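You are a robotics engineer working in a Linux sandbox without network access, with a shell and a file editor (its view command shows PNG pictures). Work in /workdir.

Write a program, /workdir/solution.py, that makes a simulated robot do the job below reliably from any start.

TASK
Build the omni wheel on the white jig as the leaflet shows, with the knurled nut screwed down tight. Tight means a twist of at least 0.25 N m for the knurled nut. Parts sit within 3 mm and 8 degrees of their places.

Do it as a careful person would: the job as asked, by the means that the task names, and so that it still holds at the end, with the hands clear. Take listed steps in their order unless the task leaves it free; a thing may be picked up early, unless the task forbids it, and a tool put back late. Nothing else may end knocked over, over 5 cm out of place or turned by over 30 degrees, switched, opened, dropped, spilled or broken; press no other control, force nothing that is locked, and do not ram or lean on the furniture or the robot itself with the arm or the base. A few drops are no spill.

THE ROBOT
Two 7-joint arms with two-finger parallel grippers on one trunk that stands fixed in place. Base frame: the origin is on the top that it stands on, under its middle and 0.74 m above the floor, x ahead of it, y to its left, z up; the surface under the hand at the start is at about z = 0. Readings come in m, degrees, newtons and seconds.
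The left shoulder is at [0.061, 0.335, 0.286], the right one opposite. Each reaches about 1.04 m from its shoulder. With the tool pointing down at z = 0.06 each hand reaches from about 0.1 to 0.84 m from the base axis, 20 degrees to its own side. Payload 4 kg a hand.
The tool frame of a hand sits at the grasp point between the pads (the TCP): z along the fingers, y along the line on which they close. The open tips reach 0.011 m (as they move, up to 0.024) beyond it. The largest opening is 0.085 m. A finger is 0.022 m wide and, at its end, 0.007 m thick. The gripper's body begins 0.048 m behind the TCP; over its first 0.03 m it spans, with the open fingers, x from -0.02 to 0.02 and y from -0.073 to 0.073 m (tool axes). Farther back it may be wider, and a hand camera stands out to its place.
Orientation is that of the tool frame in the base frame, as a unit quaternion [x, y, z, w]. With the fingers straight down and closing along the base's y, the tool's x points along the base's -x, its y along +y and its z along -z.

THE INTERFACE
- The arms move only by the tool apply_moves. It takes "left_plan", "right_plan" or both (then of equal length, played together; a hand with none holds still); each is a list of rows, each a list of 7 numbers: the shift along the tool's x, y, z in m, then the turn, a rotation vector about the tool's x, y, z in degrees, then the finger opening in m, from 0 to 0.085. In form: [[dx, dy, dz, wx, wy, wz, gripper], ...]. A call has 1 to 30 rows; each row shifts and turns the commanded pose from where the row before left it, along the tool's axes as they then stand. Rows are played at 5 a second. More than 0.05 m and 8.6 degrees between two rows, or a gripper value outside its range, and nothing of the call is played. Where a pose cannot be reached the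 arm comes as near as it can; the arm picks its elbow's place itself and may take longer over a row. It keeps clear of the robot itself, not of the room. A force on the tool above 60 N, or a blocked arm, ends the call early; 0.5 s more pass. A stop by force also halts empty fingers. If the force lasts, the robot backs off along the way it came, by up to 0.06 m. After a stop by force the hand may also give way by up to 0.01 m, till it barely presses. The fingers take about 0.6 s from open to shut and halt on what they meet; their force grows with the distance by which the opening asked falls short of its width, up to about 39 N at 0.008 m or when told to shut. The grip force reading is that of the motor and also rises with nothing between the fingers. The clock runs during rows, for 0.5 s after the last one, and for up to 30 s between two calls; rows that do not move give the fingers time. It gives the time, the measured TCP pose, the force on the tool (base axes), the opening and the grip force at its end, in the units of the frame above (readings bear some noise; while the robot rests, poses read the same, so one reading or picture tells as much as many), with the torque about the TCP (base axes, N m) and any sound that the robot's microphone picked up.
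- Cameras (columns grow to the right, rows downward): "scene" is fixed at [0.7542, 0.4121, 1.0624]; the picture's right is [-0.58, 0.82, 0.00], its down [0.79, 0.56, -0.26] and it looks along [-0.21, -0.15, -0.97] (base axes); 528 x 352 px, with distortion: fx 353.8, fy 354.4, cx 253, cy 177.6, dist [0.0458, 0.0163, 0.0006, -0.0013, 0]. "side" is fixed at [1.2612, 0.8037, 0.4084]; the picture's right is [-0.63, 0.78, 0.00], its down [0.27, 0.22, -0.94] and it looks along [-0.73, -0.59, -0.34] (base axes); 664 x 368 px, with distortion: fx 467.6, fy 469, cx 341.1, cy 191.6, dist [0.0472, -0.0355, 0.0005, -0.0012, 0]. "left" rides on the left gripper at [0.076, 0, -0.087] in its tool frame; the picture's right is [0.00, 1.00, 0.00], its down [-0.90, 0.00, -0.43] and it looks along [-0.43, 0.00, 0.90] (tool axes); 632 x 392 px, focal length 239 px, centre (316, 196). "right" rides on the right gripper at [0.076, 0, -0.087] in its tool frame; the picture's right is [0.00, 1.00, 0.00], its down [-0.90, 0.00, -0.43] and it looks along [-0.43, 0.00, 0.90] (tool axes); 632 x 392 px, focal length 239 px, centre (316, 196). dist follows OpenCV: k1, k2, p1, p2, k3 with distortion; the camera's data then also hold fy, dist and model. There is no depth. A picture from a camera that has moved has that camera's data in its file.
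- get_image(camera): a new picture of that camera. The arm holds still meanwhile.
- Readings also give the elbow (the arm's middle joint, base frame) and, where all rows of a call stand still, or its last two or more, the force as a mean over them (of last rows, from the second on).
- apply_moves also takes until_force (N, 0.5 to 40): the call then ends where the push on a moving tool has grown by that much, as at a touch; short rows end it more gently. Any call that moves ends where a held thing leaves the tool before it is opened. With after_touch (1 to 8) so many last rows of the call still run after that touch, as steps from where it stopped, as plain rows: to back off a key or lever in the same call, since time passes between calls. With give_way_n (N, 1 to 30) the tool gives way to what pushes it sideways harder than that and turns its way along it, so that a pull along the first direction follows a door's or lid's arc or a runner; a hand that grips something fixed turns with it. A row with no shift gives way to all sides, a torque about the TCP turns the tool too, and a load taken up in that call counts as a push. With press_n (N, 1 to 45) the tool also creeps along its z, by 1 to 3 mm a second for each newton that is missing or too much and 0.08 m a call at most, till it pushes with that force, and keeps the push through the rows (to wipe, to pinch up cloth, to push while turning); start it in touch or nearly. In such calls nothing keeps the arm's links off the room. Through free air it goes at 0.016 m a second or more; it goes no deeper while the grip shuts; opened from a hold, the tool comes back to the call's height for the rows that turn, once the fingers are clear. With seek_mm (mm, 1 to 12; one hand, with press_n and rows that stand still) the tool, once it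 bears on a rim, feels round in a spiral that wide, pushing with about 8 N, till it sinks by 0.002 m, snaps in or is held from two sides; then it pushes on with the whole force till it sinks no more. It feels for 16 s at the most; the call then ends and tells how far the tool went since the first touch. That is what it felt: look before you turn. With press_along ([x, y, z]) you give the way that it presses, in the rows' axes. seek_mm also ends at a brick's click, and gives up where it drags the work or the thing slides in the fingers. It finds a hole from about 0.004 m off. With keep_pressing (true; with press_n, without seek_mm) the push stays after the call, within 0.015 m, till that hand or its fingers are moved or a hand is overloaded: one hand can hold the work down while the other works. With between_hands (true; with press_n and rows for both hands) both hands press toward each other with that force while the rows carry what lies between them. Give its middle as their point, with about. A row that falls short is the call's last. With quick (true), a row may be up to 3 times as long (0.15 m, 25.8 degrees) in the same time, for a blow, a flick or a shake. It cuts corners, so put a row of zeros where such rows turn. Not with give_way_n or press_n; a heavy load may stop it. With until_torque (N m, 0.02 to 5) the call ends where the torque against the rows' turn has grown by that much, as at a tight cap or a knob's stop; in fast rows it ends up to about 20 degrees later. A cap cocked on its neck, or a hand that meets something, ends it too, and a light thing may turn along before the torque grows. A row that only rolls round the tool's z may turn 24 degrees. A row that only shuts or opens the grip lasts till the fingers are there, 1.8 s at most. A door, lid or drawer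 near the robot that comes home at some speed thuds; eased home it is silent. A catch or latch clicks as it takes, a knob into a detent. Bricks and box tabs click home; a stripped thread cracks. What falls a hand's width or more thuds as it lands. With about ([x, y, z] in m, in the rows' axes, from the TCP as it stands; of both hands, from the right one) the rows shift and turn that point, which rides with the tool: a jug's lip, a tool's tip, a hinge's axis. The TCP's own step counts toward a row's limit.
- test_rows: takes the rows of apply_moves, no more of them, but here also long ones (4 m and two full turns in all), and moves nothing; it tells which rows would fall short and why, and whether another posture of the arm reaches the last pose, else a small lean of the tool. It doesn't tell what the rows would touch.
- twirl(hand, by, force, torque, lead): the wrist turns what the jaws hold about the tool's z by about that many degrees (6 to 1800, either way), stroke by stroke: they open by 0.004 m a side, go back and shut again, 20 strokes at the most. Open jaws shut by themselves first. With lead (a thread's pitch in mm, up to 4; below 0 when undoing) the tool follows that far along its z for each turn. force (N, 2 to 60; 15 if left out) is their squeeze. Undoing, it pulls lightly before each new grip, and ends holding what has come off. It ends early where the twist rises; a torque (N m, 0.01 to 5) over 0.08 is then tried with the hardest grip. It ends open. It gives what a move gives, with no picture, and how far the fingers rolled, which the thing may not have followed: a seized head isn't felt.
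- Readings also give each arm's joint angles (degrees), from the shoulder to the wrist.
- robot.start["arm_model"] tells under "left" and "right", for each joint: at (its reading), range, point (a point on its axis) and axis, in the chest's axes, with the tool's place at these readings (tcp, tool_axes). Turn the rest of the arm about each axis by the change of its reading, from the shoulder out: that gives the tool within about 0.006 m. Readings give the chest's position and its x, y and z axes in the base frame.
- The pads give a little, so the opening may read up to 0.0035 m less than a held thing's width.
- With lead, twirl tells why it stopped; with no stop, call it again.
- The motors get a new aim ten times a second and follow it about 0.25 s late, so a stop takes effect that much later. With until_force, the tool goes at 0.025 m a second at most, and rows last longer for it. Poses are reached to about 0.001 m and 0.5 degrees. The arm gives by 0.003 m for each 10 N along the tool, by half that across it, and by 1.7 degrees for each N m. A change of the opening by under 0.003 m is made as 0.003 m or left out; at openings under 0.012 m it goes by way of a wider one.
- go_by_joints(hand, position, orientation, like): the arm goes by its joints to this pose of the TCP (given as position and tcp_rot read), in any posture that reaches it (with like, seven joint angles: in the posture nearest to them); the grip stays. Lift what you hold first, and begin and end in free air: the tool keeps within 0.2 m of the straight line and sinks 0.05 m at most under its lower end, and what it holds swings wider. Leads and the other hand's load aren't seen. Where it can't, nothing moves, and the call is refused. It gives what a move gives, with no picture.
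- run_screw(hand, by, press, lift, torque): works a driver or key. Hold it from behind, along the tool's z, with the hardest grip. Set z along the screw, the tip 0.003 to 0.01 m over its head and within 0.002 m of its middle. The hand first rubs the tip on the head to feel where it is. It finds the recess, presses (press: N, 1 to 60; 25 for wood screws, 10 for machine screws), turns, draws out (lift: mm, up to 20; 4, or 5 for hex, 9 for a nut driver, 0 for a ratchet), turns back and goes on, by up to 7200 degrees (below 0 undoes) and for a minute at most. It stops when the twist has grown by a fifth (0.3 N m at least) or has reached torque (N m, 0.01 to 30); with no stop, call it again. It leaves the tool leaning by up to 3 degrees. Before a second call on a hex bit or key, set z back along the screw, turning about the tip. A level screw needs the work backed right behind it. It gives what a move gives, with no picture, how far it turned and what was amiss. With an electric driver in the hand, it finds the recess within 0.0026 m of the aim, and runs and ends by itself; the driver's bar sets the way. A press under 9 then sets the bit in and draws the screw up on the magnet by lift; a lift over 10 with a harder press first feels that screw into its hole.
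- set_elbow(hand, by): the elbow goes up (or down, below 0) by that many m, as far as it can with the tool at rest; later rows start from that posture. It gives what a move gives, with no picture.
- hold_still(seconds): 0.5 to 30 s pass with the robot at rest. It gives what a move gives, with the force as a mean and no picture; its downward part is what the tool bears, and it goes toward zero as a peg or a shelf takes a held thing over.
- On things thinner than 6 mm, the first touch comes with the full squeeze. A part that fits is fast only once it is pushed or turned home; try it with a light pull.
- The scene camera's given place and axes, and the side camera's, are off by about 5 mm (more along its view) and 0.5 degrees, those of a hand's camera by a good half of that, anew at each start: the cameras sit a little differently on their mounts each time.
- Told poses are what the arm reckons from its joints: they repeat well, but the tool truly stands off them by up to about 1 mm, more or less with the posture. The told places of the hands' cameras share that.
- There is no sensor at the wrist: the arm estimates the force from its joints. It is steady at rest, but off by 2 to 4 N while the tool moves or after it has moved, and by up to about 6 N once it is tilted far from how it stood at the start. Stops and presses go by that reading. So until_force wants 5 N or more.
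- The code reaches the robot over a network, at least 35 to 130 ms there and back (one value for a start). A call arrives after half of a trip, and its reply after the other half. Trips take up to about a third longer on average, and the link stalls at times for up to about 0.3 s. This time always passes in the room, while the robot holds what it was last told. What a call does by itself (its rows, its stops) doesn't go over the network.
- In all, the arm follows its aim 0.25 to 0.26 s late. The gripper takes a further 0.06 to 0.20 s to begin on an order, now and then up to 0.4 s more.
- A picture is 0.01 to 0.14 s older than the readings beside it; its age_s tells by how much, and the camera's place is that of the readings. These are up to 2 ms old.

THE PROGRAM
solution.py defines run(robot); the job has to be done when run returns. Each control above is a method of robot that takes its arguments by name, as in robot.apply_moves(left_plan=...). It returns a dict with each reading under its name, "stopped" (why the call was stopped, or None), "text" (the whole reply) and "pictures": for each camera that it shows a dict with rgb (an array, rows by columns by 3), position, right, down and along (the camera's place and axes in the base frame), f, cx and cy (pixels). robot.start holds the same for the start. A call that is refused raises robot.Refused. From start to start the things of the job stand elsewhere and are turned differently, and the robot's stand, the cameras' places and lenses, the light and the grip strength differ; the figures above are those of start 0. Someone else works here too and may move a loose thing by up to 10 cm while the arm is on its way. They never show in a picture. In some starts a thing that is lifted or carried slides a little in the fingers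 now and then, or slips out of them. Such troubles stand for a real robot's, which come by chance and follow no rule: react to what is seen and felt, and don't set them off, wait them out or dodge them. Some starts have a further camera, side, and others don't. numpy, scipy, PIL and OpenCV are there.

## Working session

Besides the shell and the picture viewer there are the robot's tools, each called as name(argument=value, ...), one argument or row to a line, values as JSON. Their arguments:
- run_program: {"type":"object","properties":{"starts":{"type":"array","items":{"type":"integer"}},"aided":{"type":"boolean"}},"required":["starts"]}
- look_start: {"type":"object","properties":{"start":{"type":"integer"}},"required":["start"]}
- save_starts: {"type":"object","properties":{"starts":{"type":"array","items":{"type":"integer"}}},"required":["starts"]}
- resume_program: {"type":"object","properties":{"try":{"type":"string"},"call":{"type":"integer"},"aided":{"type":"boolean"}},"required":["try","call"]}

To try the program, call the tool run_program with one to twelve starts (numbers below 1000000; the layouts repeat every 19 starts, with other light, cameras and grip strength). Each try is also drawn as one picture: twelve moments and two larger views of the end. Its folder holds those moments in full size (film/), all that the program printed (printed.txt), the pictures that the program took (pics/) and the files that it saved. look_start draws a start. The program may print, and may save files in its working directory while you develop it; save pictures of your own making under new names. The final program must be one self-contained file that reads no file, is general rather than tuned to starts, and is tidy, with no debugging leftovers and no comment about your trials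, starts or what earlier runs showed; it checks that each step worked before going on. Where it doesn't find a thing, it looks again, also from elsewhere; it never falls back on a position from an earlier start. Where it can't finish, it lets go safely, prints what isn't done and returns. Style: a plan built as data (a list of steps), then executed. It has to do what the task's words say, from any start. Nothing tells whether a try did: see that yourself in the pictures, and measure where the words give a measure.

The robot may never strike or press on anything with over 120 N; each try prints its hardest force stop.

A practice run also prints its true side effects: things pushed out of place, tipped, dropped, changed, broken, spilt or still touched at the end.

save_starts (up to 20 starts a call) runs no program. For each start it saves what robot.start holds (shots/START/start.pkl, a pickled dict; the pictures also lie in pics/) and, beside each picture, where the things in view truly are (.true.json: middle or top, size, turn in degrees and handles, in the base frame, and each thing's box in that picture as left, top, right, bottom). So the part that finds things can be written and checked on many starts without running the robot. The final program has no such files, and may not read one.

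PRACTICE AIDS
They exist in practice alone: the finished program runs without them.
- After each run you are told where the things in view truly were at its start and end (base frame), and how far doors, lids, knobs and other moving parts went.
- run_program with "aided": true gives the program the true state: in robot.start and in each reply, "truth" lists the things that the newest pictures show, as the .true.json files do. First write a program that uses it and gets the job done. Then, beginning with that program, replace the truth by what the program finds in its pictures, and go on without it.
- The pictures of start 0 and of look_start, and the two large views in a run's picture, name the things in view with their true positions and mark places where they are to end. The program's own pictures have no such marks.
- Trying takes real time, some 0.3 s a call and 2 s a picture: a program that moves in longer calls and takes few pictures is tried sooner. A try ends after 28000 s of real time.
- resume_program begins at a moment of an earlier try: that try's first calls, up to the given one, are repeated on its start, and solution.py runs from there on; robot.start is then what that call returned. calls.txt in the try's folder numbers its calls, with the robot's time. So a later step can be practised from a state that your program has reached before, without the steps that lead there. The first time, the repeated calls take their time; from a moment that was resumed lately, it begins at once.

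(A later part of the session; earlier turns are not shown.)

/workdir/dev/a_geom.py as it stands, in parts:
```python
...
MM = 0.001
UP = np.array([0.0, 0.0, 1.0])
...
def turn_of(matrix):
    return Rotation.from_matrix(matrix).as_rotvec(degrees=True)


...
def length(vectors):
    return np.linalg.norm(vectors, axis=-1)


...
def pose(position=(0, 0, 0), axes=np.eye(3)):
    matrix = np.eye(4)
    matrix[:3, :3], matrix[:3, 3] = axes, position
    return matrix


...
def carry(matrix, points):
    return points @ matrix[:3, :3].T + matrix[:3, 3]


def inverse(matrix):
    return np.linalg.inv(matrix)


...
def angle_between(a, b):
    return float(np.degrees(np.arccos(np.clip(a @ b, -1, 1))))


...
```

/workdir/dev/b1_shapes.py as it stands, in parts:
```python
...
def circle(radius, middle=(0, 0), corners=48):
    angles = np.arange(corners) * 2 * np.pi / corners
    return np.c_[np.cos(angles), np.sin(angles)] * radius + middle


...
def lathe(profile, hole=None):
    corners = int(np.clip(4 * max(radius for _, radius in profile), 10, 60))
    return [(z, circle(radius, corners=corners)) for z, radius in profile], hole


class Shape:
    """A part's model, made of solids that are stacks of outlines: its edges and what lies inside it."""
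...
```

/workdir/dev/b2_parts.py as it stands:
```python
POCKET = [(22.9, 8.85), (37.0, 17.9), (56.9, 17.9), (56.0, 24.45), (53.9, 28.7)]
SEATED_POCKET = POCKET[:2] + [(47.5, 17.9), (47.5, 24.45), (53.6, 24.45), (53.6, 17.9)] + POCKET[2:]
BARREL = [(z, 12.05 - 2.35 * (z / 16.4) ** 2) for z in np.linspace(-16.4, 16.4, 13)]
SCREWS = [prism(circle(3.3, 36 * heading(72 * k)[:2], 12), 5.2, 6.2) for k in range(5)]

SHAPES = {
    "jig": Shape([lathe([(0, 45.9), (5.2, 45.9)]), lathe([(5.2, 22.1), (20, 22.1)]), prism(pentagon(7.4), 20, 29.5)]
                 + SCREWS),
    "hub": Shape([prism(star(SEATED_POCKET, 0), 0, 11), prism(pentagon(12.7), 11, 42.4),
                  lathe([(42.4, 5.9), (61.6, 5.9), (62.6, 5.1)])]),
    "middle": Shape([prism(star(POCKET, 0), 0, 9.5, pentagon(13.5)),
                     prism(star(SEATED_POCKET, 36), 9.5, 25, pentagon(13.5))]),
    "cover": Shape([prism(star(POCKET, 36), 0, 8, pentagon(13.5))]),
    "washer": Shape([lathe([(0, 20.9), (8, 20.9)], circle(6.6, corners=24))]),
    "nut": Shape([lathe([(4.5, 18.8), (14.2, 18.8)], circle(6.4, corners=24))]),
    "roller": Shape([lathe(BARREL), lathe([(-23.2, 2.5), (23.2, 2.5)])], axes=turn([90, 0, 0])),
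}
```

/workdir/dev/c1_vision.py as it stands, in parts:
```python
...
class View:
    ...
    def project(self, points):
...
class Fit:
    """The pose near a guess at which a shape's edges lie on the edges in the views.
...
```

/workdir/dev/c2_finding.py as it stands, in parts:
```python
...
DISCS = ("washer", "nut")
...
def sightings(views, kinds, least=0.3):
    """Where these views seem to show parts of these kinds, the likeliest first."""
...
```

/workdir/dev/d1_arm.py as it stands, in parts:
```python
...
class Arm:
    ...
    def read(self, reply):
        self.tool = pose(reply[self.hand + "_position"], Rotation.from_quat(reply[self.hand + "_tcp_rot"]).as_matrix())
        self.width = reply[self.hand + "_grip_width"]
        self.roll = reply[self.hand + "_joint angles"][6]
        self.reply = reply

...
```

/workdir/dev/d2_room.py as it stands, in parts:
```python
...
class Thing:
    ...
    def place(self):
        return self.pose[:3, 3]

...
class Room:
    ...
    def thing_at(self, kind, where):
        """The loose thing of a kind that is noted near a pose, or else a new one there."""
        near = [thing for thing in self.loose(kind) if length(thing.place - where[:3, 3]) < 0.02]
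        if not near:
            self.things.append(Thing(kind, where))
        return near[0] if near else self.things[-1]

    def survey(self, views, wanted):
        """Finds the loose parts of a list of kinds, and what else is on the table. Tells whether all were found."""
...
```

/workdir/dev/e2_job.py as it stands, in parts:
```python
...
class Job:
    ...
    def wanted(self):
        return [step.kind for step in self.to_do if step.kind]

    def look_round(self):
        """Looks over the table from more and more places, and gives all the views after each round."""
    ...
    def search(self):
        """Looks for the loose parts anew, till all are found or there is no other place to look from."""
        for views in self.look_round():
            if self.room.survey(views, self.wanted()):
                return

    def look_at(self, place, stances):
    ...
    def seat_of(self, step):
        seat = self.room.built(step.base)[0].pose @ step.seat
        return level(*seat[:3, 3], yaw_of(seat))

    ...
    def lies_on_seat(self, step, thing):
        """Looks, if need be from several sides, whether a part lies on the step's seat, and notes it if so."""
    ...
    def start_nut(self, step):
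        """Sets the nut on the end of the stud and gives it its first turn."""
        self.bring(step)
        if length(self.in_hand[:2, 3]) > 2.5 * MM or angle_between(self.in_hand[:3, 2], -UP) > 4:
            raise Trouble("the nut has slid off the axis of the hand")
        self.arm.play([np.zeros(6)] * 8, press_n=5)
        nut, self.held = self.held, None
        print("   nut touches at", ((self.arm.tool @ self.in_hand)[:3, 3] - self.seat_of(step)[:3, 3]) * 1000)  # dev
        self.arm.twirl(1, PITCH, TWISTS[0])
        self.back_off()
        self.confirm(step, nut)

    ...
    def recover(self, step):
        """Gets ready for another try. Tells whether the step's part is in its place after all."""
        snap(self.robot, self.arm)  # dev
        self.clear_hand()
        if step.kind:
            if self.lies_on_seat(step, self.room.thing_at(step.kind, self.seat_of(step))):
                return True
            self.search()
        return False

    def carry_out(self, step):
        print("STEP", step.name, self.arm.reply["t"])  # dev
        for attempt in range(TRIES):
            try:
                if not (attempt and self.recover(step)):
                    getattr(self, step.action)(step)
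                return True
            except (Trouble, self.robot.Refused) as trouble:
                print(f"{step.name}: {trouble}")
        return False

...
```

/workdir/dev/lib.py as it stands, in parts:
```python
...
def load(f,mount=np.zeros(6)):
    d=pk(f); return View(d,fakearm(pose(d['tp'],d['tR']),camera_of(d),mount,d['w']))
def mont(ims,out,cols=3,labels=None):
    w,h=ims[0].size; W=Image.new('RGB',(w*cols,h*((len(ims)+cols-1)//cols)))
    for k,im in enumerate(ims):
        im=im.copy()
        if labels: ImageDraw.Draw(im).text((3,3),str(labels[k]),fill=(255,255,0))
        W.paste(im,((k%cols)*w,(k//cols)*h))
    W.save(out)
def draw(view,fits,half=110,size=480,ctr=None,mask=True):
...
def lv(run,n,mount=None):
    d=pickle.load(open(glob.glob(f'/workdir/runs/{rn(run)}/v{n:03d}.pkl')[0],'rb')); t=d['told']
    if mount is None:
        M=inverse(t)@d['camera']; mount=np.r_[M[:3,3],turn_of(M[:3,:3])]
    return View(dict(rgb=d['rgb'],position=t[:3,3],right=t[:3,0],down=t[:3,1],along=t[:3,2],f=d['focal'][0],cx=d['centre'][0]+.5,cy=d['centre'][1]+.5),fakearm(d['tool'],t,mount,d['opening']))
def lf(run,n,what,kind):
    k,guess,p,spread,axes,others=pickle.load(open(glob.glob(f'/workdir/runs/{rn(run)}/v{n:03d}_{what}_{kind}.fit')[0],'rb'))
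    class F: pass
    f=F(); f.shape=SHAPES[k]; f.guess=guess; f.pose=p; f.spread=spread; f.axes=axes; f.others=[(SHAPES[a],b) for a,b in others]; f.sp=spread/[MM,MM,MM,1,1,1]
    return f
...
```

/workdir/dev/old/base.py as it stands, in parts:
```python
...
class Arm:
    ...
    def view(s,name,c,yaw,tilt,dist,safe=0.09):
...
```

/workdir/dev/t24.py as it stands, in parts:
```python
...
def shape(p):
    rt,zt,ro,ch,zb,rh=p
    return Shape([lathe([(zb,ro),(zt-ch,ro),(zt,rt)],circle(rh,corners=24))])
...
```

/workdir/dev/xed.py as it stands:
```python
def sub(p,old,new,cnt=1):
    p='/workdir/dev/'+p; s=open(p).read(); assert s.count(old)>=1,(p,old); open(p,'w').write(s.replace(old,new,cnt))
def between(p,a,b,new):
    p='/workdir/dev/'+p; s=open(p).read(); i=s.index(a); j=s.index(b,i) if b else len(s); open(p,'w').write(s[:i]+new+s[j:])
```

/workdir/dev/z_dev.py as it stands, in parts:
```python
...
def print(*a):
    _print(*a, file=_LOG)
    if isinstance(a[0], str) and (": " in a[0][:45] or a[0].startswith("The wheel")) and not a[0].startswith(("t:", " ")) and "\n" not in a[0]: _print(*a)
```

```bash
cd /workdir; for s in 194 207 191; do echo == $s; grep "isn't where\|met something" -B3 -A14 runs/020_start$s/log.txt | grep -v "     id\|leaflet\|calib" | grep "isn't\|met some\|survey\|measure" | grep -v "n 0$" | cut -c1-170; done; python3 - <<'EOF'
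import sys; sys.path.insert(0,'dev')
from lib import *
ims=[];L=[]
for r,n,w in (('020_start198',58,'measure'),('020_start207',70,'measure'),('020_start203',57,'held'),('020_start198',59,'held')):
    v=lv(r,n); f=lf(r,n,w,'nut'); ims.append(draw(v,f,half=50,size=400)); L.append(r)
for r,n,w in (('020_start198',58,'measure'),('020_start207',70,'measure'),('020_start203',57,'held'),('020_start198',59,'held')):
    v=lv(r,n); f=lf(r,n,w,'nut'); c=v.project(carry(f.pose,f.shape.middle)); ims.append(draw(v,[],half=50,size=400,ctr=c,mask=False)); L.append(r)
mont(ims,'t.png',4,L)
EOF
```

```text
== 194
  v54 measure nut [650.7 296.1  -0. ] yaw 0.0 d [ 1.1 -1.3 -0.   0.   0.   0. ] q 0.04 n 140
nut started on the stud: the nut isn't where it was
  v57 measure nut [507.6 201.9  80.3] yaw 35.3 d [ 2.2 -1.4 -0.5  0.1  0.  -0.1] q 0.26 n 140
  v58 measure nut [506.8 204.8  80. ] yaw 35.4 d [ 3.2  1.4 -0.8 -0.   0.   0. ] q 0.32 n 139
  v59 measure nut [504.4 199.6  80.1] yaw 35.4 d [-1.8 -1.4 -0.7 -0.  -0.  -0. ] q 0.29 n 139
survey [] [('nut', 620, 206, 0, 0)]
  v63 measure nut [619.5 206.5  -0. ] yaw 0.0 d [-0.5  0.8 -0.   0.   0.   0. ] q 0.56 n 139
== 207
  v28 measure middle [699.3  94.9   0. ] yaw 1.3 d [-0.9 -1.4  0.   0.   0.   1.5] q 0.04 n 1493
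middle plate on the hub: the middle isn't where it was
  v30 measure middle [504.8 202.9  29.1] yaw 37.5 d [ 0.3  0.2 -1.1 -0.   0.1  2. ] q 0.14 n 1056
  v31 measure middle [505.2 202.8  27.3] yaw 34.2 d [ 0.7 -0.2 -2.9  0.   0.6 -1.3] q 0.18 n 1344
  v32 measure middle [505.5 202.6  21.5] yaw 35.6 d [ 0.6 -0.5 -8.8  0.1 -0.2  0.1] q 0.28 n 1218
  v33 measure middle [504.7 202.2  21.3] yaw 35.5 d [-0.1 -0.3 -9.  -0.3  0.4 -0.1] q 0.29 n 1235
survey [] [('nut', 636, 198, 0, 0), ('roller', 261, 262, 18, -1), ('roller', 208, 260, 18, -3), ('roller', 208, 176, 18, 2), ('roller', 156, 262, 18, 0), ('washer', 796, 
survey [] [('nut', 593, 280, 0, 0)]
  v81 measure nut [597.1 279.8  -0. ] yaw 0.0 d [ 3.7 -0.5 -0.   0.   0.   0. ] q 0.29 n 138
nut started on the stud: the nut isn't where it was
  v84 measure nut [506.9 200.6  79.4] yaw 36.5 d [ 0.7 -2.4 -0.7  0.   0.  -0. ] q 0.23 n 140
  v85 measure nut [505.6 204.6  79.2] yaw 36.5 d [ 2.   1.5 -0.9  0.  -0.  -0. ] q 0.20 n 140
  v86 measure nut [504.3 199.9  79.3] yaw 36.5 d [-1.8 -1.5 -0.7 -0.   0.  -0.1] q 0.20 n 140
survey [] [('nut', 596, 281, 0, 0)]
  v90 measure nut [596.8 279.8  -0.1] yaw 0.0 d [ 1.  -1.6 -0.1  0.   0.   0. ] q 0.30 n 140
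== 191
  v46 measure cover [860.3 320.3  -0.2] yaw 45.2 d [-1.4 -0.8 -0.2  0.   0.  -0.1] q 0.63 n 673
cover plate on the middle plate: the fingers met something beside the cover
  v49 measure cover [505.9 202.1  49.2] yaw 37.0 d [ 0.  -0.5 -6.7 -0.5 -0.2  0.1] q 0.64 n 545
  v50 measure cover [505.6 202.8  48.6] yaw 36.9 d [ 0.2  0.3 -7.3  0.2 -0.3  0. ] q 0.69 n 575
  v51 measure cover [505.5 201.5  49.5] yaw 36.9 d [-0.6 -0.7 -6.4 -0.3  0.5 -0. ] q 0.64 n 544
survey [] [('nut', 911, 91, 0, 0), ('cover', 794, 309, 0, 45), ('washer', 789, 140, 0, 0)]
  v55 measure cover [793.  308.7  -0.7] yaw 44.9 d [-0.8  0.5 -0.7  0.   0.   0.1] q 0.59 n 691
```

View /workdir/t.png

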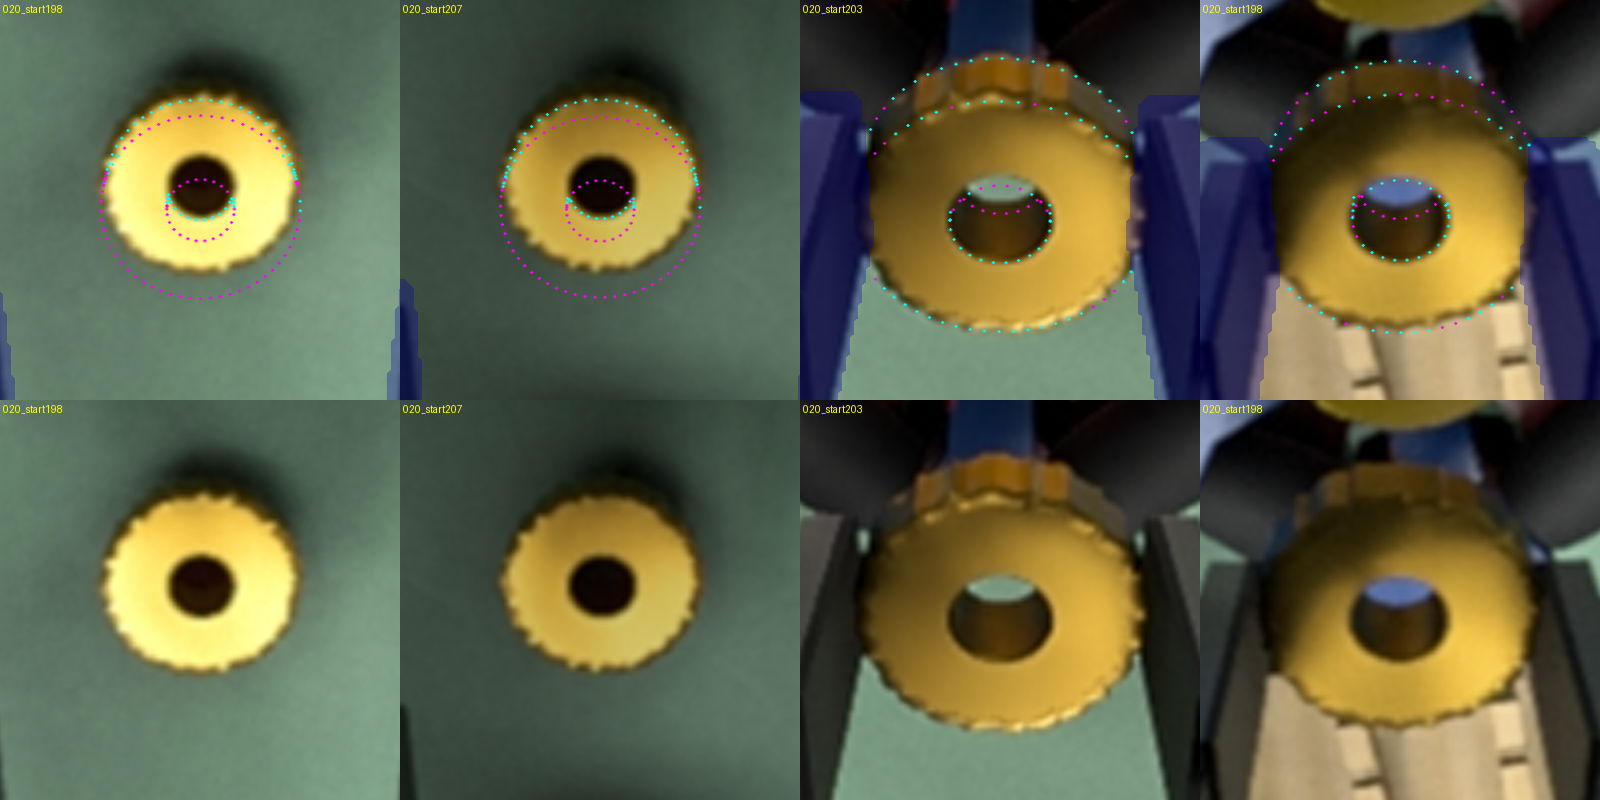

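```bash
cd /workdir; nproc; cat > dev/t29.py <<'EOF'
import sys; sys.path.insert(0,'dev')
from lib import *
import re, multiprocessing as mp
cases=[]
for f in sorted(glob.glob('runs/0[12][03]_*/v*_nut.fit')):
    m=re.match(r'runs/(.*)/v(\d+)_(\w+)_nut',f); r,n,w=m[1],int(m[2]),m[3]
    if w=='wide' or r<'013': continue
    F=lf(r,n,w,'nut'); z=F.guess[2,3]
    cls='held' if w=='held' else 'table' if z<0.02 else 'stud'
    cases.append((r,n,w,cls))
def nut(rt=18.8,rb=18.8,zb=4.5,rh=6.4,zh=4.5,zt=14.2,rc=12):
    solids=[lathe([(zb,rb),(zt,rt)],circle(rh,corners=24))]
    s=Shape(solids)
    if zh!=zb:
        m=(np.abs(s.points[:,2]-zb*MM)<1e-6)&(length(s.points[:,:2])<0.008)
        if zh is None:
            for a in('points','tangents','face_a','face_b','sharp'): setattr(s,a,getattr(s,a)[~m])
        else: s.points[m,2]=zh*MM
    return s
V={c:(lv(c[0],c[1]),lf(c[0],c[1],c[2],'nut')) for c in cases}
def ev(kw):
    s=nut(**kw); out=[]
    for c in cases:
        v,F=V[c]; f=Fit([v],s,F.guess,F.sp,F.axes,F.others); out.append((f.quality,f.pose))
    return out
if __name__=='__main__':
    KW=eval(sys.argv[1]); R=mp.Pool(4).map(ev,KW); pickle.dump((cases,KW,R),open('/tmp/nut.pkl','wb'))
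    for kw,o in zip(KW,R):
        q=np.array([a for a,_ in o]); s=''
        for cls in('table','held','stud'):
            m=np.array([c[3]==cls for c in cases]); qq=q[m]; s+=f' {cls} {np.percentile(qq,[15,50,85]).round(2)}'
        print(kw,s)
EOF
OMP_NUM_THREADS=1 python3 dev/t29.py "[{},dict(rt=18.4),dict(rt=18.0),dict(rt=17.7),dict(rt=18,zh=0),dict(rt=18,zh=None),dict(rt=18,zh=0,rh=6.1),dict(rt=18,zh=0,rh=6.7),dict(rt=18,zh=0,zb=3),dict(rt=18,zh=0,zb=6),dict(rt=18,zh=0,rb=18.3),dict(rt=18,zh=2)]"
```

```text
2
{}  table [0.35 0.51 0.62] held [0.48 0.56 0.63] stud [0.28 0.57 0.65]
{'rt': 18.4}  table [0.42 0.54 0.61] held [0.48 0.57 0.65] stud [0.25 0.6  0.67]
{'rt': 18.0}  table [0.47 0.55 0.65] held [0.47 0.57 0.63] stud [0.25 0.62 0.68]
{'rt': 17.7}  table [0.48 0.56 0.64] held [0.48 0.56 0.64] stud [0.23 0.62 0.68]
{'rt': 18, 'zh': 0}  table [0.48 0.56 0.66] held [0.52 0.61 0.67] stud [0.44 0.64 0.69]
{'rt': 18, 'zh': None}  table [0.5  0.59 0.68] held [0.5  0.61 0.67] stud [0.44 0.64 0.69]
{'rt': 18, 'zh': 0, 'rh': 6.1}  table [0.46 0.55 0.63] held [0.47 0.57 0.63] stud [0.45 0.62 0.69]
{'rt': 18, 'zh': 0, 'rh': 6.7}  table [0.47 0.56 0.68] held [0.56 0.63 0.71] stud [0.19 0.63 0.69]
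{'rt': 18, 'zh': 0, 'zb': 3}  table [0.46 0.56 0.66] held [0.52 0.6  0.65] stud [0.4  0.62 0.67]
{'rt': 18, 'zh': 0, 'zb': 6}  table [0.47 0.56 0.67] held [0.54 0.63 0.68] stud [0.47 0.63 0.68]
{'rt': 18, 'zh': 0, 'rb': 18.3}  table [0.46 0.57 0.63] held [0.54 0.63 0.68] stud [0.21 0.63 0.68]
{'rt': 18, 'zh': 2}  table [0.48 0.56 0.66] held [0.5  0.58 0.67] stud [0.22 0.63 0.69]
```

```bash
cd /workdir; OMP_NUM_THREADS=1 python3 dev/t29.py "[dict(rt=17.9,zh=0,rh=6.6,zb=6,rb=18.6),dict(rt=17.9,zh=0,rh=6.8,zb=6,rb=18.6),dict(rt=17.9,zh=-1,rh=6.6,zb=6,rb=18.6),dict(rt=17.9,zh=0,rh=6.6,zb=7,rb=18.6),dict(rt=17.9,zh=0,rh=6.6,zb=5,rb=18.6),dict(rt=18.1,zh=0,rh=6.6,zb=6,rb=18.3),dict(rt=17.9,zh=0,rh=6.6,zb=6,rb=18.6,zt=13.6),dict(rt=17.9,zh=0,rh=6.6,zb=6,rb=18.6,zt=14.8)]"; python3 - <<'EOF'
import pickle,numpy as np,sys
sys.path.insert(0,'dev')
from lib import *
cases,KW,R=pickle.load(open('/tmp/nut.pkl','rb'))
for c,(q,p) in zip(cases,R[0]):
    F=lf(c[0],c[1],c[2],'nut'); d=(p-F.pose)[:3,3]*1000
    if q<0.47 or np.abs(d).max()>1.2: print(c,round(q,2),(p[:3,3]*1000).round(1),d.round(1))
tl=[]
for c,(q,p) in zip(cases,R[0]):
    if c[3]=='held':
        v=lv(c[0],c[1]); h=inverse(v.tool)@p; tl.append([*(h[:3,3]*1000),angle_between(h[:3,2],-UP)*np.sign(h[0,2])])
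print(np.array(tl).round(1).T)
EOF
```

```text
{'rt': 17.9, 'zh': 0, 'rh': 6.6, 'zb': 6, 'rb': 18.6}  table [0.48 0.57 0.66] held [0.57 0.66 0.69] stud [0.18 0.63 0.68]
{'rt': 17.9, 'zh': 0, 'rh': 6.8, 'zb': 6, 'rb': 18.6}  table [0.48 0.57 0.66] held [0.56 0.64 0.7 ] stud [0.19 0.62 0.68]
{'rt': 17.9, 'zh': -1, 'rh': 6.6, 'zb': 6, 'rb': 18.6}  table [0.48 0.57 0.66] held [0.56 0.64 0.69] stud [0.18 0.63 0.68]
{'rt': 17.9, 'zh': 0, 'rh': 6.6, 'zb': 7, 'rb': 18.6}  table [0.48 0.56 0.66] held [0.56 0.62 0.69] stud [0.19 0.61 0.66]
{'rt': 17.9, 'zh': 0, 'rh': 6.6, 'zb': 5, 'rb': 18.6}  table [0.49 0.57 0.67] held [0.57 0.64 0.7 ] stud [0.18 0.64 0.69]
{'rt': 18.1, 'zh': 0, 'rh': 6.6, 'zb': 6, 'rb': 18.3}  table [0.44 0.55 0.64] held [0.57 0.64 0.69] stud [0.17 0.59 0.64]
{'rt': 17.9, 'zh': 0, 'rh': 6.6, 'zb': 6, 'rb': 18.6, 'zt': 13.6}  table [0.48 0.56 0.66] held [0.56 0.65 0.69] stud [0.2  0.61 0.67]
{'rt': 17.9, 'zh': 0, 'rh': 6.6, 'zb': 6, 'rb': 18.6, 'zt': 14.8}  table [0.48 0.57 0.67] held [0.57 0.65 0.7 ] stud [0.18 0.64 0.69]
('013_start100', 59, 'held', 'held') 0.57 [472.5 215.7  97. ] [ 0.4 -0.5  1.2]
('013_start100', 61, 'measure', 'stud') 0.54 [504.3 201.9  79.9] [-0.6 -0.8  1.7]
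('013_start102', 59, 'held', 'held') 0.66 [ 461.7 -193.7   99.2] [ 1.6 -0.5  2.9]
('013_start102', 61, 'measure', 'stud') 0.73 [ 494.9 -202.7   81.8] [-0.1 -0.7  2.4]
('013_start102', 62, 'measure', 'stud') 0.72 [ 495.3 -202.4   77.6] [-0.1 -0.5  2.1]
('013_start102', 63, 'measure', 'stud') 0.75 [ 495.2 -202.6   73.7] [-0.2 -0.7  2.4]
('013_start102', 64, 'measure', 'stud') 0.71 [ 495.2 -202.2   72.5] [-0.2 -0.3  1.2]
('013_start104', 68, 'held', 'held') 0.74 [731.2 205.7  39.5] [1.4 0.4 0.4]
('013_start104', 70, 'held', 'held') 0.71 [470.6 207.2  97.2] [ 1.4 -0.5  2.8]
('013_start104', 71, 'measure', 'stud') 0.7 [504.5 202.3  81.2] [-0.6  0.6  1.6]
('013_start104', 74, 'measure', 'stud') 0.69 [504.8 202.   71.8] [-0.2 -0.   1.5]
('013_start104', 75, 'measure', 'stud') 0.7 [504.4 201.5  72.8] [-0.5 -0.3  2.2]
('013_start104', 76, 'measure', 'stud') 0.74 [504.5 201.7  72.3] [-0.3 -0.1  1.4]
('013_start106', 66, 'held', 'held') 0.68 [730.1 339.5  40.6] [0.5 0.  1.4]
('013_start106', 68, 'held', 'held') 0.65 [470.7 196.7  98.2] [0.9 0.1 2. ]
('013_start106', 69, 'measure', 'stud') 0.66 [504.6 202.1  81.4] [-0.8  0.1  2.5]
('013_start106', 70, 'measure', 'stud') 0.61 [505.3 201.6  80.1] [-0.2 -0.8  2.2]
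('013_start106', 71, 'measure', 'stud') 0.58 [505.3 202.2  75. ] [-0.1 -0.6  1.4]
('013_start106', 72, 'measure', 'stud') 0.61 [505.4 201.9  71.3] [ 0.  -0.3  1.2]
('013_start106', 73, 'measure', 'stud') 0.62 [505.4 201.6  71.8] [-0.2 -0.8  2. ]
('013_start106', 74, 'measure', 'stud') 0.62 [505.  202.4  71.9] [-0.9  0.2  1.7]
('013_start108', 57, 'measure', 'stud') 0.0 [505.1 201.8  80.3] [0. 0. 0.]
('013_start108', 58, 'measure', 'stud') 0.13 [506.5 201.7  79.8] [-1.   0.3  0.1]
('013_start108', 59, 'measure', 'stud') 0.15 [505.4 202.7  80. ] [-0.2 -1.3  0.5]
('013_start108', 60, 'measure', 'stud') 0.13 [505.3 200.8  80.1] [1.3 0.9 0.5]
('013_start108', 65, 'held', 'held') 0.66 [508.3 167.5  96.4] [-0.1  1.   2.2]
('013_start108', 68, 'measure', 'stud') 0.57 [504.8 201.8  76.8] [-0.2 -0.5  2. ]
('013_start109', 59, 'held', 'held') 0.57 [730.6 295.6  42.8] [-1.6 -0.5  4.1]
('013_start109', 61, 'held', 'held') 0.57 [470.1 199.1  97.1] [0.7 0.  1.7]
('013_start109', 62, 'measure', 'stud') 0.51 [503.8 201.5  81.7] [-0.9  0.   2.1]
('013_start109', 63, 'measure', 'stud') 0.6 [504.4 201.8  79.2] [-0.6 -0.6  1.2]
('013_start109', 67, 'measure', 'stud') 0.49 [504.6 202.1  71.8] [-0.8 -0.1  1.3]
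('013_start113', 61, 'held', 'held') 0.69 [472.8 215.1  96.8] [ 1.1 -0.7  2.5]
('013_start113', 63, 'measure', 'stud') 0.65 [504.8 201.4  80.4] [-0.7 -1.   2.9]
('013_start113', 66, 'measure', 'stud') 0.67 [505.8 202.8  67.4] [ 0.1  0.2 -1.5]
('013_start113', 67, 'measure', 'stud') 0.62 [505.1 201.8  71.5] [-0.5 -0.2  1.4]
('013_start117', 58, 'measure', 'stud') 0.0 [ 495.3 -201.9   80.6] [0. 0. 0.]
('013_start117', 59, 'measure', 'stud') 0.18 [ 496.9 -200.6   80. ] [-0.6  0.1  0.3]
('013_start117', 60, 'measure', 'stud') 0.19 [ 495.9 -203.5   80.2] [0.  0.6 0.4]
('013_start117', 61, 'measure', 'stud') 0.17 [ 495.4 -200.5   80.3] [ 0.7 -0.   0.2]
('013_start117', 67, 'held', 'held') 0.59 [160.8 -79.1  40.7] [0.7 1.7 1.5]
('013_start117', 69, 'held', 'held') 0.62 [ 478.7 -231.3   97.7] [0.3 1.1 2.1]
('013_start117', 71, 'measure', 'stud') 0.66 [ 494.6 -202.7   81.7] [-0.1 -1.   2.8]
('013_start117', 72, 'measure', 'stud') 0.66 [ 494.8 -202.2   76.9] [-0.2 -1.2  3.2]
('013_start117', 73, 'measure', 'stud') 0.61 [ 495.1 -201.6   71.3] [ 0.  -1.   1.9]
('013_start117', 74, 'measure', 'stud') 0.65 [ 495.2 -202.    71.9] [ 0.4 -1.1  2.8]
('013_start117', 75, 'measure', 'stud') 0.68 [ 495.1 -202.4   72.8] [ 0.1 -0.8  2.2]
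('020_start190', 57, 'held', 'held') 0.68 [476.9 223.9  96.9] [ 0.5 -0.1  1.4]
('020_start190', 59, 'measure', 'stud') 0.64 [503.5 202.2  80.2] [-0.3 -0.4  1.8]
('020_start190', 60, 'measure', 'stud') 0.62 [503.7 202.8  76.1] [-0.4 -0.1  1.5]
('020_start191', 68, 'held', 'held') 0.66 [469.8 207.2  97.5] [ 0.8 -0.1  1.9]
('020_start191', 69, 'measure', 'stud') 0.53 [504.4 202.3  81.4] [-0.8  0.4  1.5]
('020_start194', 54, 'measure', 'table') 0.04 [651.8 297.4  -0. ] [1.1 1.3 0. ]
('020_start194', 56, 'measure', 'stud') 0.0 [505.  201.8  80.8] [0. 0. 0.]
('020_start194', 57, 'measure', 'stud') 0.17 [503.5 202.4  81.4] [-4.1  0.5  1.1]
('020_start194', 58, 'measure', 'stud') 0.21 [505.7 203.   80.3] [-1.1 -1.8  0.3]
('020_start194', 59, 'measure', 'stud') 0.22 [505.  199.6  80.2] [0.7 0.1 0. ]
('020_start194', 65, 'measure', 'stud') 0.65 [505.1 201.4  81.3] [ 0.1 -0.4  1.6]
('020_start194', 66, 'measure', 'stud') 0.63 [504.9 201.5  81.2] [-0.4 -0.6  2.5]
('020_start194', 69, 'measure', 'stud') 0.64 [504.8 202.   72. ] [-0.4 -0.3  1.7]
('020_start194', 70, 'measure', 'stud') 0.65 [505.  201.8  72.1] [-0.3 -0.7  2.1]
('020_start195', 57, 'held', 'held') 0.65 [716.3 145.6  40.6] [ 0.3 -0.3  2.3]
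('020_start195', 59, 'held', 'held') 0.71 [470.5 207.7  96.5] [1.  0.  2.2]
('020_start195', 60, 'measure', 'stud') 0.62 [504.6 202.6  81.4] [-0.9  0.3  2.1]
('020_start195', 61, 'measure', 'stud') 0.64 [505.  202.4  80.4] [-0.8 -0.6  2.6]
('020_start195', 63, 'measure', 'stud') 0.66 [505.5 203.   71.8] [-0.5 -0.2  1.4]
('020_start195', 66, 'measure', 'stud') 0.67 [505.1 202.8  72.3] [-0.7 -0.   1.9]
('020_start198', 58, 'measure', 'table') 0.48 [720.4  80.6  -0.1] [ 4.5 -1.6 -0.1]
('020_start198', 59, 'held', 'held') 0.56 [474.4 208.4  95.3] [1.3 0.  2.1]
('020_start198', 61, 'held', 'held') 0.59 [565.4  99.7  42.8] [ 1.4 -0.3  2.5]
('020_start198', 62, 'measure', 'stud') 0.0 [505.3 201.7  80.2] [0. 0. 0.]
('020_start198', 63, 'measure', 'stud') 0.14 [506.6 201.3  79.9] [-0.2 -1.2  0.2]
('020_start198', 64, 'measure', 'stud') 0.13 [504.9 199.6  81. ] [-1.2 -3.5  1.4]
('020_start198', 65, 'measure', 'stud') 0.18 [504.1 199.8  79.6] [0.1 0.4 0.4]
('020_start198', 70, 'held', 'held') 0.68 [507.8 167.5  97.1] [-0.1  1.3  2.5]
('020_start200', 56, 'measure', 'table') 0.4 [852.4 169.   -0.1] [ 0.4  1.4 -0.1]
('020_start200', 57, 'held', 'held') 0.53 [729.5 203.4  40.4] [-0.1 -0.   1.7]
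('020_start200', 60, 'measure', 'stud') 0.53 [504.7 202.1  81.7] [-0.9  0.4  1.5]
('020_start200', 66, 'measure', 'stud') 0.57 [504.8 201.1  72.4] [-0.7 -0.8  2. ]
('020_start202', 59, 'held', 'held') 0.64 [730.  221.   40.9] [ 1.2 -0.2  2.2]
('020_start202', 61, 'held', 'held') 0.63 [518.5 201.7  97.5] [ 0.4 -0.1  1.5]
('020_start202', 62, 'measure', 'stud') 0.58 [553.8 202.2  81.3] [-0.9 -0.2  1.5]
('020_start202', 63, 'measure', 'stud') 0.69 [554.  202.6  79.4] [-0.6 -0.6  1.3]
('020_start203', 55, 'held', 'held') 0.65 [700.1 114.2  40.3] [ 0.7 -1.3  0.7]
('020_start203', 59, 'held', 'held') 0.69 [595.9 278.7  42.1] [ 0.4 -0.8  1.4]
('020_start203', 60, 'measure', 'stud') 0.18 [504.1 201.2  81.1] [-1.8  0.5  2.6]
('020_start203', 61, 'measure', 'stud') 0.14 [506.1 201.1  79.7] [-3.4  0.9  0.9]
('020_start203', 62, 'measure', 'stud') 0.16 [505.4 202.7  79.7] [-0.1 -0.9  0.3]
('020_start203', 63, 'measure', 'stud') 0.18 [503.8 200.5  79.8] [0.3 0.6 0.2]
('020_start203', 68, 'held', 'held') 0.68 [508.1 166.4  96.9] [0.  0.6 1.6]
('020_start204', 59, 'held', 'held') 0.71 [730.1 294.1  40.8] [-1.8 -0.1  5.1]
('020_start204', 61, 'held', 'held') 0.67 [470.2 197.9  96.1] [0.8 0.1 1.9]
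('020_start204', 62, 'measure', 'stud') 0.62 [505.  201.4  80.7] [-0.7 -0.2  1.5]
('020_start204', 63, 'measure', 'stud') 0.72 [504.9 201.6  80.9] [-0.7 -1.1  3.1]
('020_start204', 68, 'measure', 'stud') 0.66 [505.3 202.2  71.4] [-0.6 -0.1  1.6]
('020_start205', 57, 'held', 'held') 0.68 [470.7 207.5  97.7] [ 1.3 -0.   2.5]
('020_start205', 58, 'measure', 'stud') 0.59 [505.  202.8  81.3] [-0.8  0.4  1.8]
('020_start206', 57, 'held', 'held') 0.59 [713.9 145.1  41. ] [ 0.3 -0.1  2. ]
('020_start206', 59, 'held', 'held') 0.68 [470.5 208.2  97.7] [0.5 0.1 1.6]
('020_start206', 60, 'measure', 'stud') 0.56 [504.5 201.9  81. ] [-0.7  0.5  1.4]
('020_start206', 61, 'measure', 'stud') 0.64 [504.5 201.5  80.4] [-0.3 -0.8  2.3]
('020_start207', 70, 'measure', 'table') 0.46 [636.9 199.1  -0.1] [ 4.6 -0.6 -0. ]
('020_start207', 71, 'held', 'held') 0.52 [473.9 197.8  95.6] [0.4 0.1 1.4]
('020_start207', 73, 'held', 'held') 0.37 [596.  280.9  41.8] [0.  0.5 0.7]
('020_start207', 74, 'measure', 'stud') 0.0 [504.9 202.1  80.1] [0. 0. 0.]
('020_start207', 75, 'measure', 'stud') 0.13 [506.1 201.6  79.7] [-3.5  1.1  0.8]
('020_start207', 76, 'measure', 'stud') 0.11 [504.9 202.6  80.1] [-0.7 -1.8  0.8]
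('020_start207', 77, 'measure', 'stud') 0.14 [504.  201.   79.7] [-0.5  1.   0.4]
('020_start207', 81, 'measure', 'table') 0.38 [596.4 280.3   0.1] [-0.7  0.5  0.1]
('020_start207', 83, 'measure', 'stud') 0.0 [504.9 202.1  80.1] [0. 0. 0.]
('020_start207', 84, 'measure', 'stud') 0.14 [506.4 201.9  79.7] [-0.5  1.3  0.3]
('020_start207', 85, 'measure', 'stud') 0.14 [504.9 202.7  80.1] [-0.7 -1.9  0.9]
('020_start207', 86, 'measure', 'stud') 0.16 [503.8 200.6  79.6] [-0.5  0.8  0.3]
('020_start207', 90, 'measure', 'table') 0.42 [596.3 280.3   0. ] [-0.5  0.4  0.1]
('020_start207', 91, 'held', 'held') 0.62 [508.4 168.8  95.2] [-0.1  0.7  1.8]
[[-15.8   0.4   0.8 -12.7   0.2 -12.4   0.1 -10.8   1.2 -14.1   0.2 -11.    0.6   4.6   0.3  -0.2 -11.    0.1   0.  -15.    0.5   4.6   4.5   1.   -4.9   0.6  -0.    0.2 -10.   -0.1   0.6  -0.1
  -14.8  -0.2   1.   -5.2   0.1   4.2   4.3   1.6]
 [ -0.2  -0.1   0.3  -0.3   0.1   0.3  -0.   -0.1  -0.1  -0.1  -0.3   0.5   0.4   0.2  -0.1   0.3  -0.6  -0.1   0.   -0.3  -0.    0.    0.2  -0.    0.3   0.2  -0.1  -0.2   0.1  -0.    0.1   0.1
    0.4   0.3   0.2   0.3   0.1   0.2   0.1   0.3]
 [ 26.   27.   26.   27.7  26.4  27.8  26.8  28.7  27.5  25.5  27.1  28.1  27.4  30.6  26.6  27.5  29.5  27.1  26.9  27.3  26.5  28.5  28.6  27.5  30.6  27.2  27.3  27.3  29.1  27.   26.5  27.2
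   24.8  27.4  26.9  30.4  26.8  28.9  28.9  27.3]
 [ 47.1   1.5   0.9  40.4   1.9  40.4   1.7  35.1   0.8  48.6   1.4  38.1   1.9 -16.2   0.8   1.3  33.7   1.4   0.6  45.    1.8   1.7   2.4   0.8  19.7   1.7   3.5   1.5  34.   -0.5  -2.    0.6
   49.    1.7   1.6  23.3   1.    0.5   0.3  -0.3]]
```

```bash
cd /workdir/dev; cat > /tmp/e.py <<'EOF'
from xed import *
sub('b2_parts.py' if 'lathe([(4.5' in open('b2_parts.py').read() else 'b1_shapes.py','Shape([lathe([(4.5, 18.8), (14.2, 18.8)], circle(6.4, corners=24))])','Shape([lathe([(0, 10), (5.5, 10), (5.5, 18.6), (14.2, 17.9)], circle(6.6, corners=24))])')
sub('e2_job.py','angle_between(self.in_hand[:3, 2], -UP) > 4','angle_between(self.in_hand[:3, 2], -UP) > 5')
sub('e2_job.py','''        """Looks for the loose parts anew, till all are found or there is no other place to look from."""
        for views in self.look_round():
            if self.room.survey(views, self.wanted()):
                return
''','''        """Looks for the loose parts anew, if need be from every place. Tells whether all were found."""
        return any(self.room.survey(views, self.wanted()) for views in self.look_round())
''')
between('e2_job.py','''        if step.kind:
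            if self.lies_on''','    def carry_out','''        if not step.kind or self.search():
            return False
        return self.lies_on_seat(step, self.room.thing_at(step.kind, self.seat_of(step)))

''')
EOF
PYTHONPATH=. python3 /tmp/e.py; cd ..; cat > dev/t30.py <<'EOF'
import sys; sys.path.insert(0,'dev')
from t29 import *
Q={}
for c in cases:
    v,F=V[c]; f=Fit([v],SHAPES['nut'],F.guess,F.sp,F.axes,F.others); Q.setdefault(c[3],[]).append(round(f.quality,2))
for k,q in Q.items():
    q=np.array(sorted(q)); print(k,len(q),'neg max',q[q<0.3].max(initial=0),'n',(q<0.3).sum(),'pos',q[q>=0.3][:5],np.median(q[q>=0.3]))
# identification of discs from the lookouts
for r in sorted(os.listdir('runs')):
    if r[:3] in('013','020'):
        v4=lv(r,12); M=inverse(v4.told)@v4.camera; mount=np.r_[M[:3,3],turn_of(M[:3,:3])]
        out=[]
        for s in sightings([lv(r,n,mount) for n in(1,2,3)],['washer','nut'],0.45):
            if any(length(s.pose[:3,3]-p)<0.02 for p,_ in out): continue
            out.append((s.pose[:3,3],[round(Fit([s.view],SHAPES[k],s.pose,(3,3,0.5,0,0,0)).quality,2) for k in DISCS]))
        print(r[-3:],[q for _,q in out],end='; ')
EOF
OMP_NUM_THREADS=1 python3 dev/t30.py
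```

```text
table 41 neg max 0.04 n 1 pos [0.38 0.41 0.42 0.47 0.48] 0.575
held 40 neg max 0.0 n 0 pos [0.38 0.53 0.54 0.56 0.57] 0.655
stud 160 neg max 0.22 n 28 pos [0.47 0.49 0.49 0.5  0.5 ] 0.65
100 [[0.49, 0.64], [0.8, 0.49]]; 102 [[0.86, 0.47], [0.65, 0.8]]; 104 [[0.6, 0.83], [0.89, 0.54]]; 106 [[0.41, 0.67], [0.81, 0.44]]; 108 [[0.58, 0.69], [0.78, 0.45]]; 109 [[0.41, 0.59], [0.7, 0.4]]; 113 [[0.54, 0.81], [0.85, 0.5]]; 117 [[0.53, 0.67], [0.9, 0.42]]; 190 [[0.53, 0.79], [0.85, 0.57]]; 191 [[0.54, 0.69], [0.74, 0.44]]; 194 [[0.62, 0.8], [0.92, 0.58]]; 195 [[0.58, 0.79], [0.88, 0.57]]; 198 [[0.57, 0.69], [0.74, 0.46]]; 200 [[0.51, 0.67], [0.78, 0.5]]; 202 [[0.49, 0.71], [0.74, 0.37]]; 203 [[0.61, 0.71], [0.81, 0.45]]; 204 [[0.47, 0.75], [0.82, 0.45]]; 205 [[0.64, 0.79], [0.81, 0.41], [0.25, 0.5]]; 206 [[0.9, 0.49], [0.58, 0.77]]; 207 [[0.39, 0.67], [0.73, 0.41]]; 
```

```bash
cd /workdir/dev; cat > /tmp/e.py <<'EOF'
from xed import *
between('e2_job.py','''        if not step.kind or self.search():''','    def carry_out','''        if step.kind:
            if self.lies_on_seat(step, self.room.thing_at(step.kind, self.seat_of(step))):
                return True
            self.search()
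        return False

''')
between('e2_job.py','    def search(self)','    def look_at','''    def search(self):
        """Looks for the loose parts anew, till all are found or there is no other place to look from."""
        for views in self.look_round():
            if self.room.survey(views, self.wanted()):
                return

''')
EOF
PYTHONPATH=. python3 /tmp/e.py; cd ..; python3 - <<'EOF'
import sys; sys.path.insert(0,'dev')
from lib import *
r='020_start205'; v4=lv(r,12); M=inverse(v4.told)@v4.camera; mount=np.r_[M[:3,3],turn_of(M[:3,:3])]
for s in sightings([lv(r,n,mount) for n in(1,2,3)],['nut'],0.45): print(round(s.score,2),s.pose[:3,3].round(3),s.view.eye.round(2))
EOF
grep "met something" -B4 runs/020_start191/log.txt | cut -c1-160; grep -h WIGGLE -B1 runs/020_*/log.txt | grep -v "^--" | cut -c1-100 | head -40
```

```text
0.85 [0.444 0.076 0.   ] [0.47 0.33 0.4 ]
0.85 [0.446 0.076 0.   ] [0.27 0.28 0.4 ]
0.81 [0.444 0.074 0.   ] [0.66 0.3  0.4 ]
0.56 [0.834 0.03  0.   ] [0.27 0.28 0.4 ]
0.55 [0.84 0.03 0.  ] [0.47 0.33 0.4 ]
0.54 [0.854 0.018 0.   ] [0.47 0.33 0.4 ]
STEP cover plate on the middle plate 322.6
  v46 measure cover [860.3 320.3  -0.2] yaw 45.2 d [-1.4 -0.8 -0.2  0.   0.  -0.1] q 0.63 n 673
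    down 0.008  err [-0.2  1.  -0.2] F [1.1, -0.7, 0.7] w 0.0229 g 0.0 t 328.7 
    down 0.0  err [1.1 0.5 5.8] F [-2.0, 0.4, 8.7] w 0.0229 g 0.1 t 329.7 
cover plate on the middle plate: the fingers met something beside the cover
    lower 3  err [ 0.7 -1.3  2.5] F [-1.0, 0.0, 7.1] w 0.0232 g 34.8 t 137.8 
    WIGGLE (0.0, 1.6, 0.0)  err [ 0.1 -0.3  0. ] F [-0.8, 0.0, 0.5] w 0.0232 g 35.5 t 140.3 
    lower 9  err [0.4 0.2 1.8] F [0.5, -1.0, 2.5] w 0.0231 g 40.6 t 94.6 
    WIGGLE (0.0, 1.6, 0.0)  err [-0.2 -0.5  0.7] F [-0.8, 1.1, 0.7] w 0.0231 g 41.1 t 97.2 
    lower 9  err [0.7 0.  1.9] F [-0.9, 1.6, 6.0] w 0.0229 g 41.2 t 239.6 
    WIGGLE (0.0, 1.6, 0.0)  err [ 1.  -0.2 -0.3] F [0.9, 0.2, 1.4] w 0.0229 g 41.0 t 242.1 
    lower 9  err [0.3 0.3 2. ] F [0.2, 0.4, 2.9] w 0.0237 g 24.9 t 315.2 
    WIGGLE (0.0, 1.6, 0.0)  err [ 0.2 -0.9  0.2] F [0.5, -1.2, -1.4] w 0.0237 g 24.8 t 317.8 
    lower 3  err [0.9 0.1 3.2] F [-1.9, -0.3, 6.1] w 0.0456 g 23.5 t 391.0 
    WIGGLE (0.0, 0.0, 2.0)  err [ 0.2  0.3 -0.5] F [-0.5, -0.7, 0.9] w 0.0456 g 23.5 t 392.8 
    lower 3  err [ 0.  -0.8  2.7] F [0.1, 1.1, 3.1] w 0.0232 g 23.5 t 155.3 
    WIGGLE (0.0, 1.6, 0.0)  err [-0.2 -0.  -0.6] F [-0.6, -0.2, -0.4] w 0.0232 g 23.5 t 157.8 
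    lower 3  err [-0.1 -0.4  2.5] F [-1.2, -1.1, 4.2] w 0.0455 g 22.5 t 374.4 
    WIGGLE (0.0, 0.0, 2.0)  err [-0.5 -0.3  0.3] F [0.4, 0.3, -1.5] w 0.0455 g 22.6 t 376.1 
    lower 9  err [-0.  -0.7  1.6] F [-0.3, 0.9, 3.0] w 0.0234 g 41.8 t 274.7 
    WIGGLE (0.0, 1.6, 0.0)  err [-0.7  0.1  0.3] F [-0.3, 1.3, -1.7] w 0.0234 g 41.4 t 277.3 
    lower 3  err [ 1.4 -0.2  4.4] F [-0.1, -0.5, 8.7] w 0.0231 g 33.1 t 74.1 
    WIGGLE (0.0, 1.6, 0.0)  err [1.6 0.6 2.5] F [1.6, -1.4, 5.6] w 0.0231 g 32.9 t 76.7 
    WIGGLE (1.0, 0.0, 0.0)  err [1.5 0.6 2.3] F [2.1, -0.4, 5.4] w 0.0231 g 33.1 t 78.7 
    lower 3  err [0.6 0.  5.6] F [-1.5, 0.9, 10.9] w 0.0231 g 33.0 t 86.3 
    WIGGLE (0.0, 1.6, 0.0)  err [0.9 0.5 5. ] F [-1.1, 1.7, 9.7] w 0.0231 g 32.6 t 88.9 
    WIGGLE (1.0, 0.0, 0.0)  err [0.8 0.7 4.7] F [1.4, 1.2, 7.4] w 0.0231 g 32.8 t 90.9 
    lower 9  err [ 0.7 -0.2  1.7] F [-0.5, -1.7, 2.9] w 0.0231 g 32.4 t 242.5 
    WIGGLE (0.0, 1.6, 0.0)  err [ 0.9 -0.2  1.5] F [0.5, -2.1, 1.1] w 0.0231 g 32.9 t 245.1 
    lower 9  err [ 0.5 -0.4  2. ] F [0.7, -1.3, 4.1] w 0.0241 g 32.7 t 295.1 
    WIGGLE (0.0, 1.6, 0.0)  err [-0.7  0.6 -0.6] F [2.0, -0.3, 0.1] w 0.0241 g 32.9 t 297.7 
    lower 9  err [ 0.7 -0.9  2.3] F [-0.1, 0.0, 4.6] w 0.0231 g 34.7 t 307.8 
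    WIGGLE (0.0, 1.6, 0.0)  err [ 0.1  0.1 -0.5] F [-1.5, 0.7, 0.5] w 0.0231 g 35.1 t 310.4 
    lower 3  err [ 0.2 -0.4  2.3] F [-2.9, 0.7, 4.9] w 0.0451 g 33.1 t 383.3 
    WIGGLE (0.0, 0.0, 2.0)  err [-0.1  0.4 -0.1] F [-2.9, 3.3, 1.4] w 0.0451 g 33.1 t 385.1 
```

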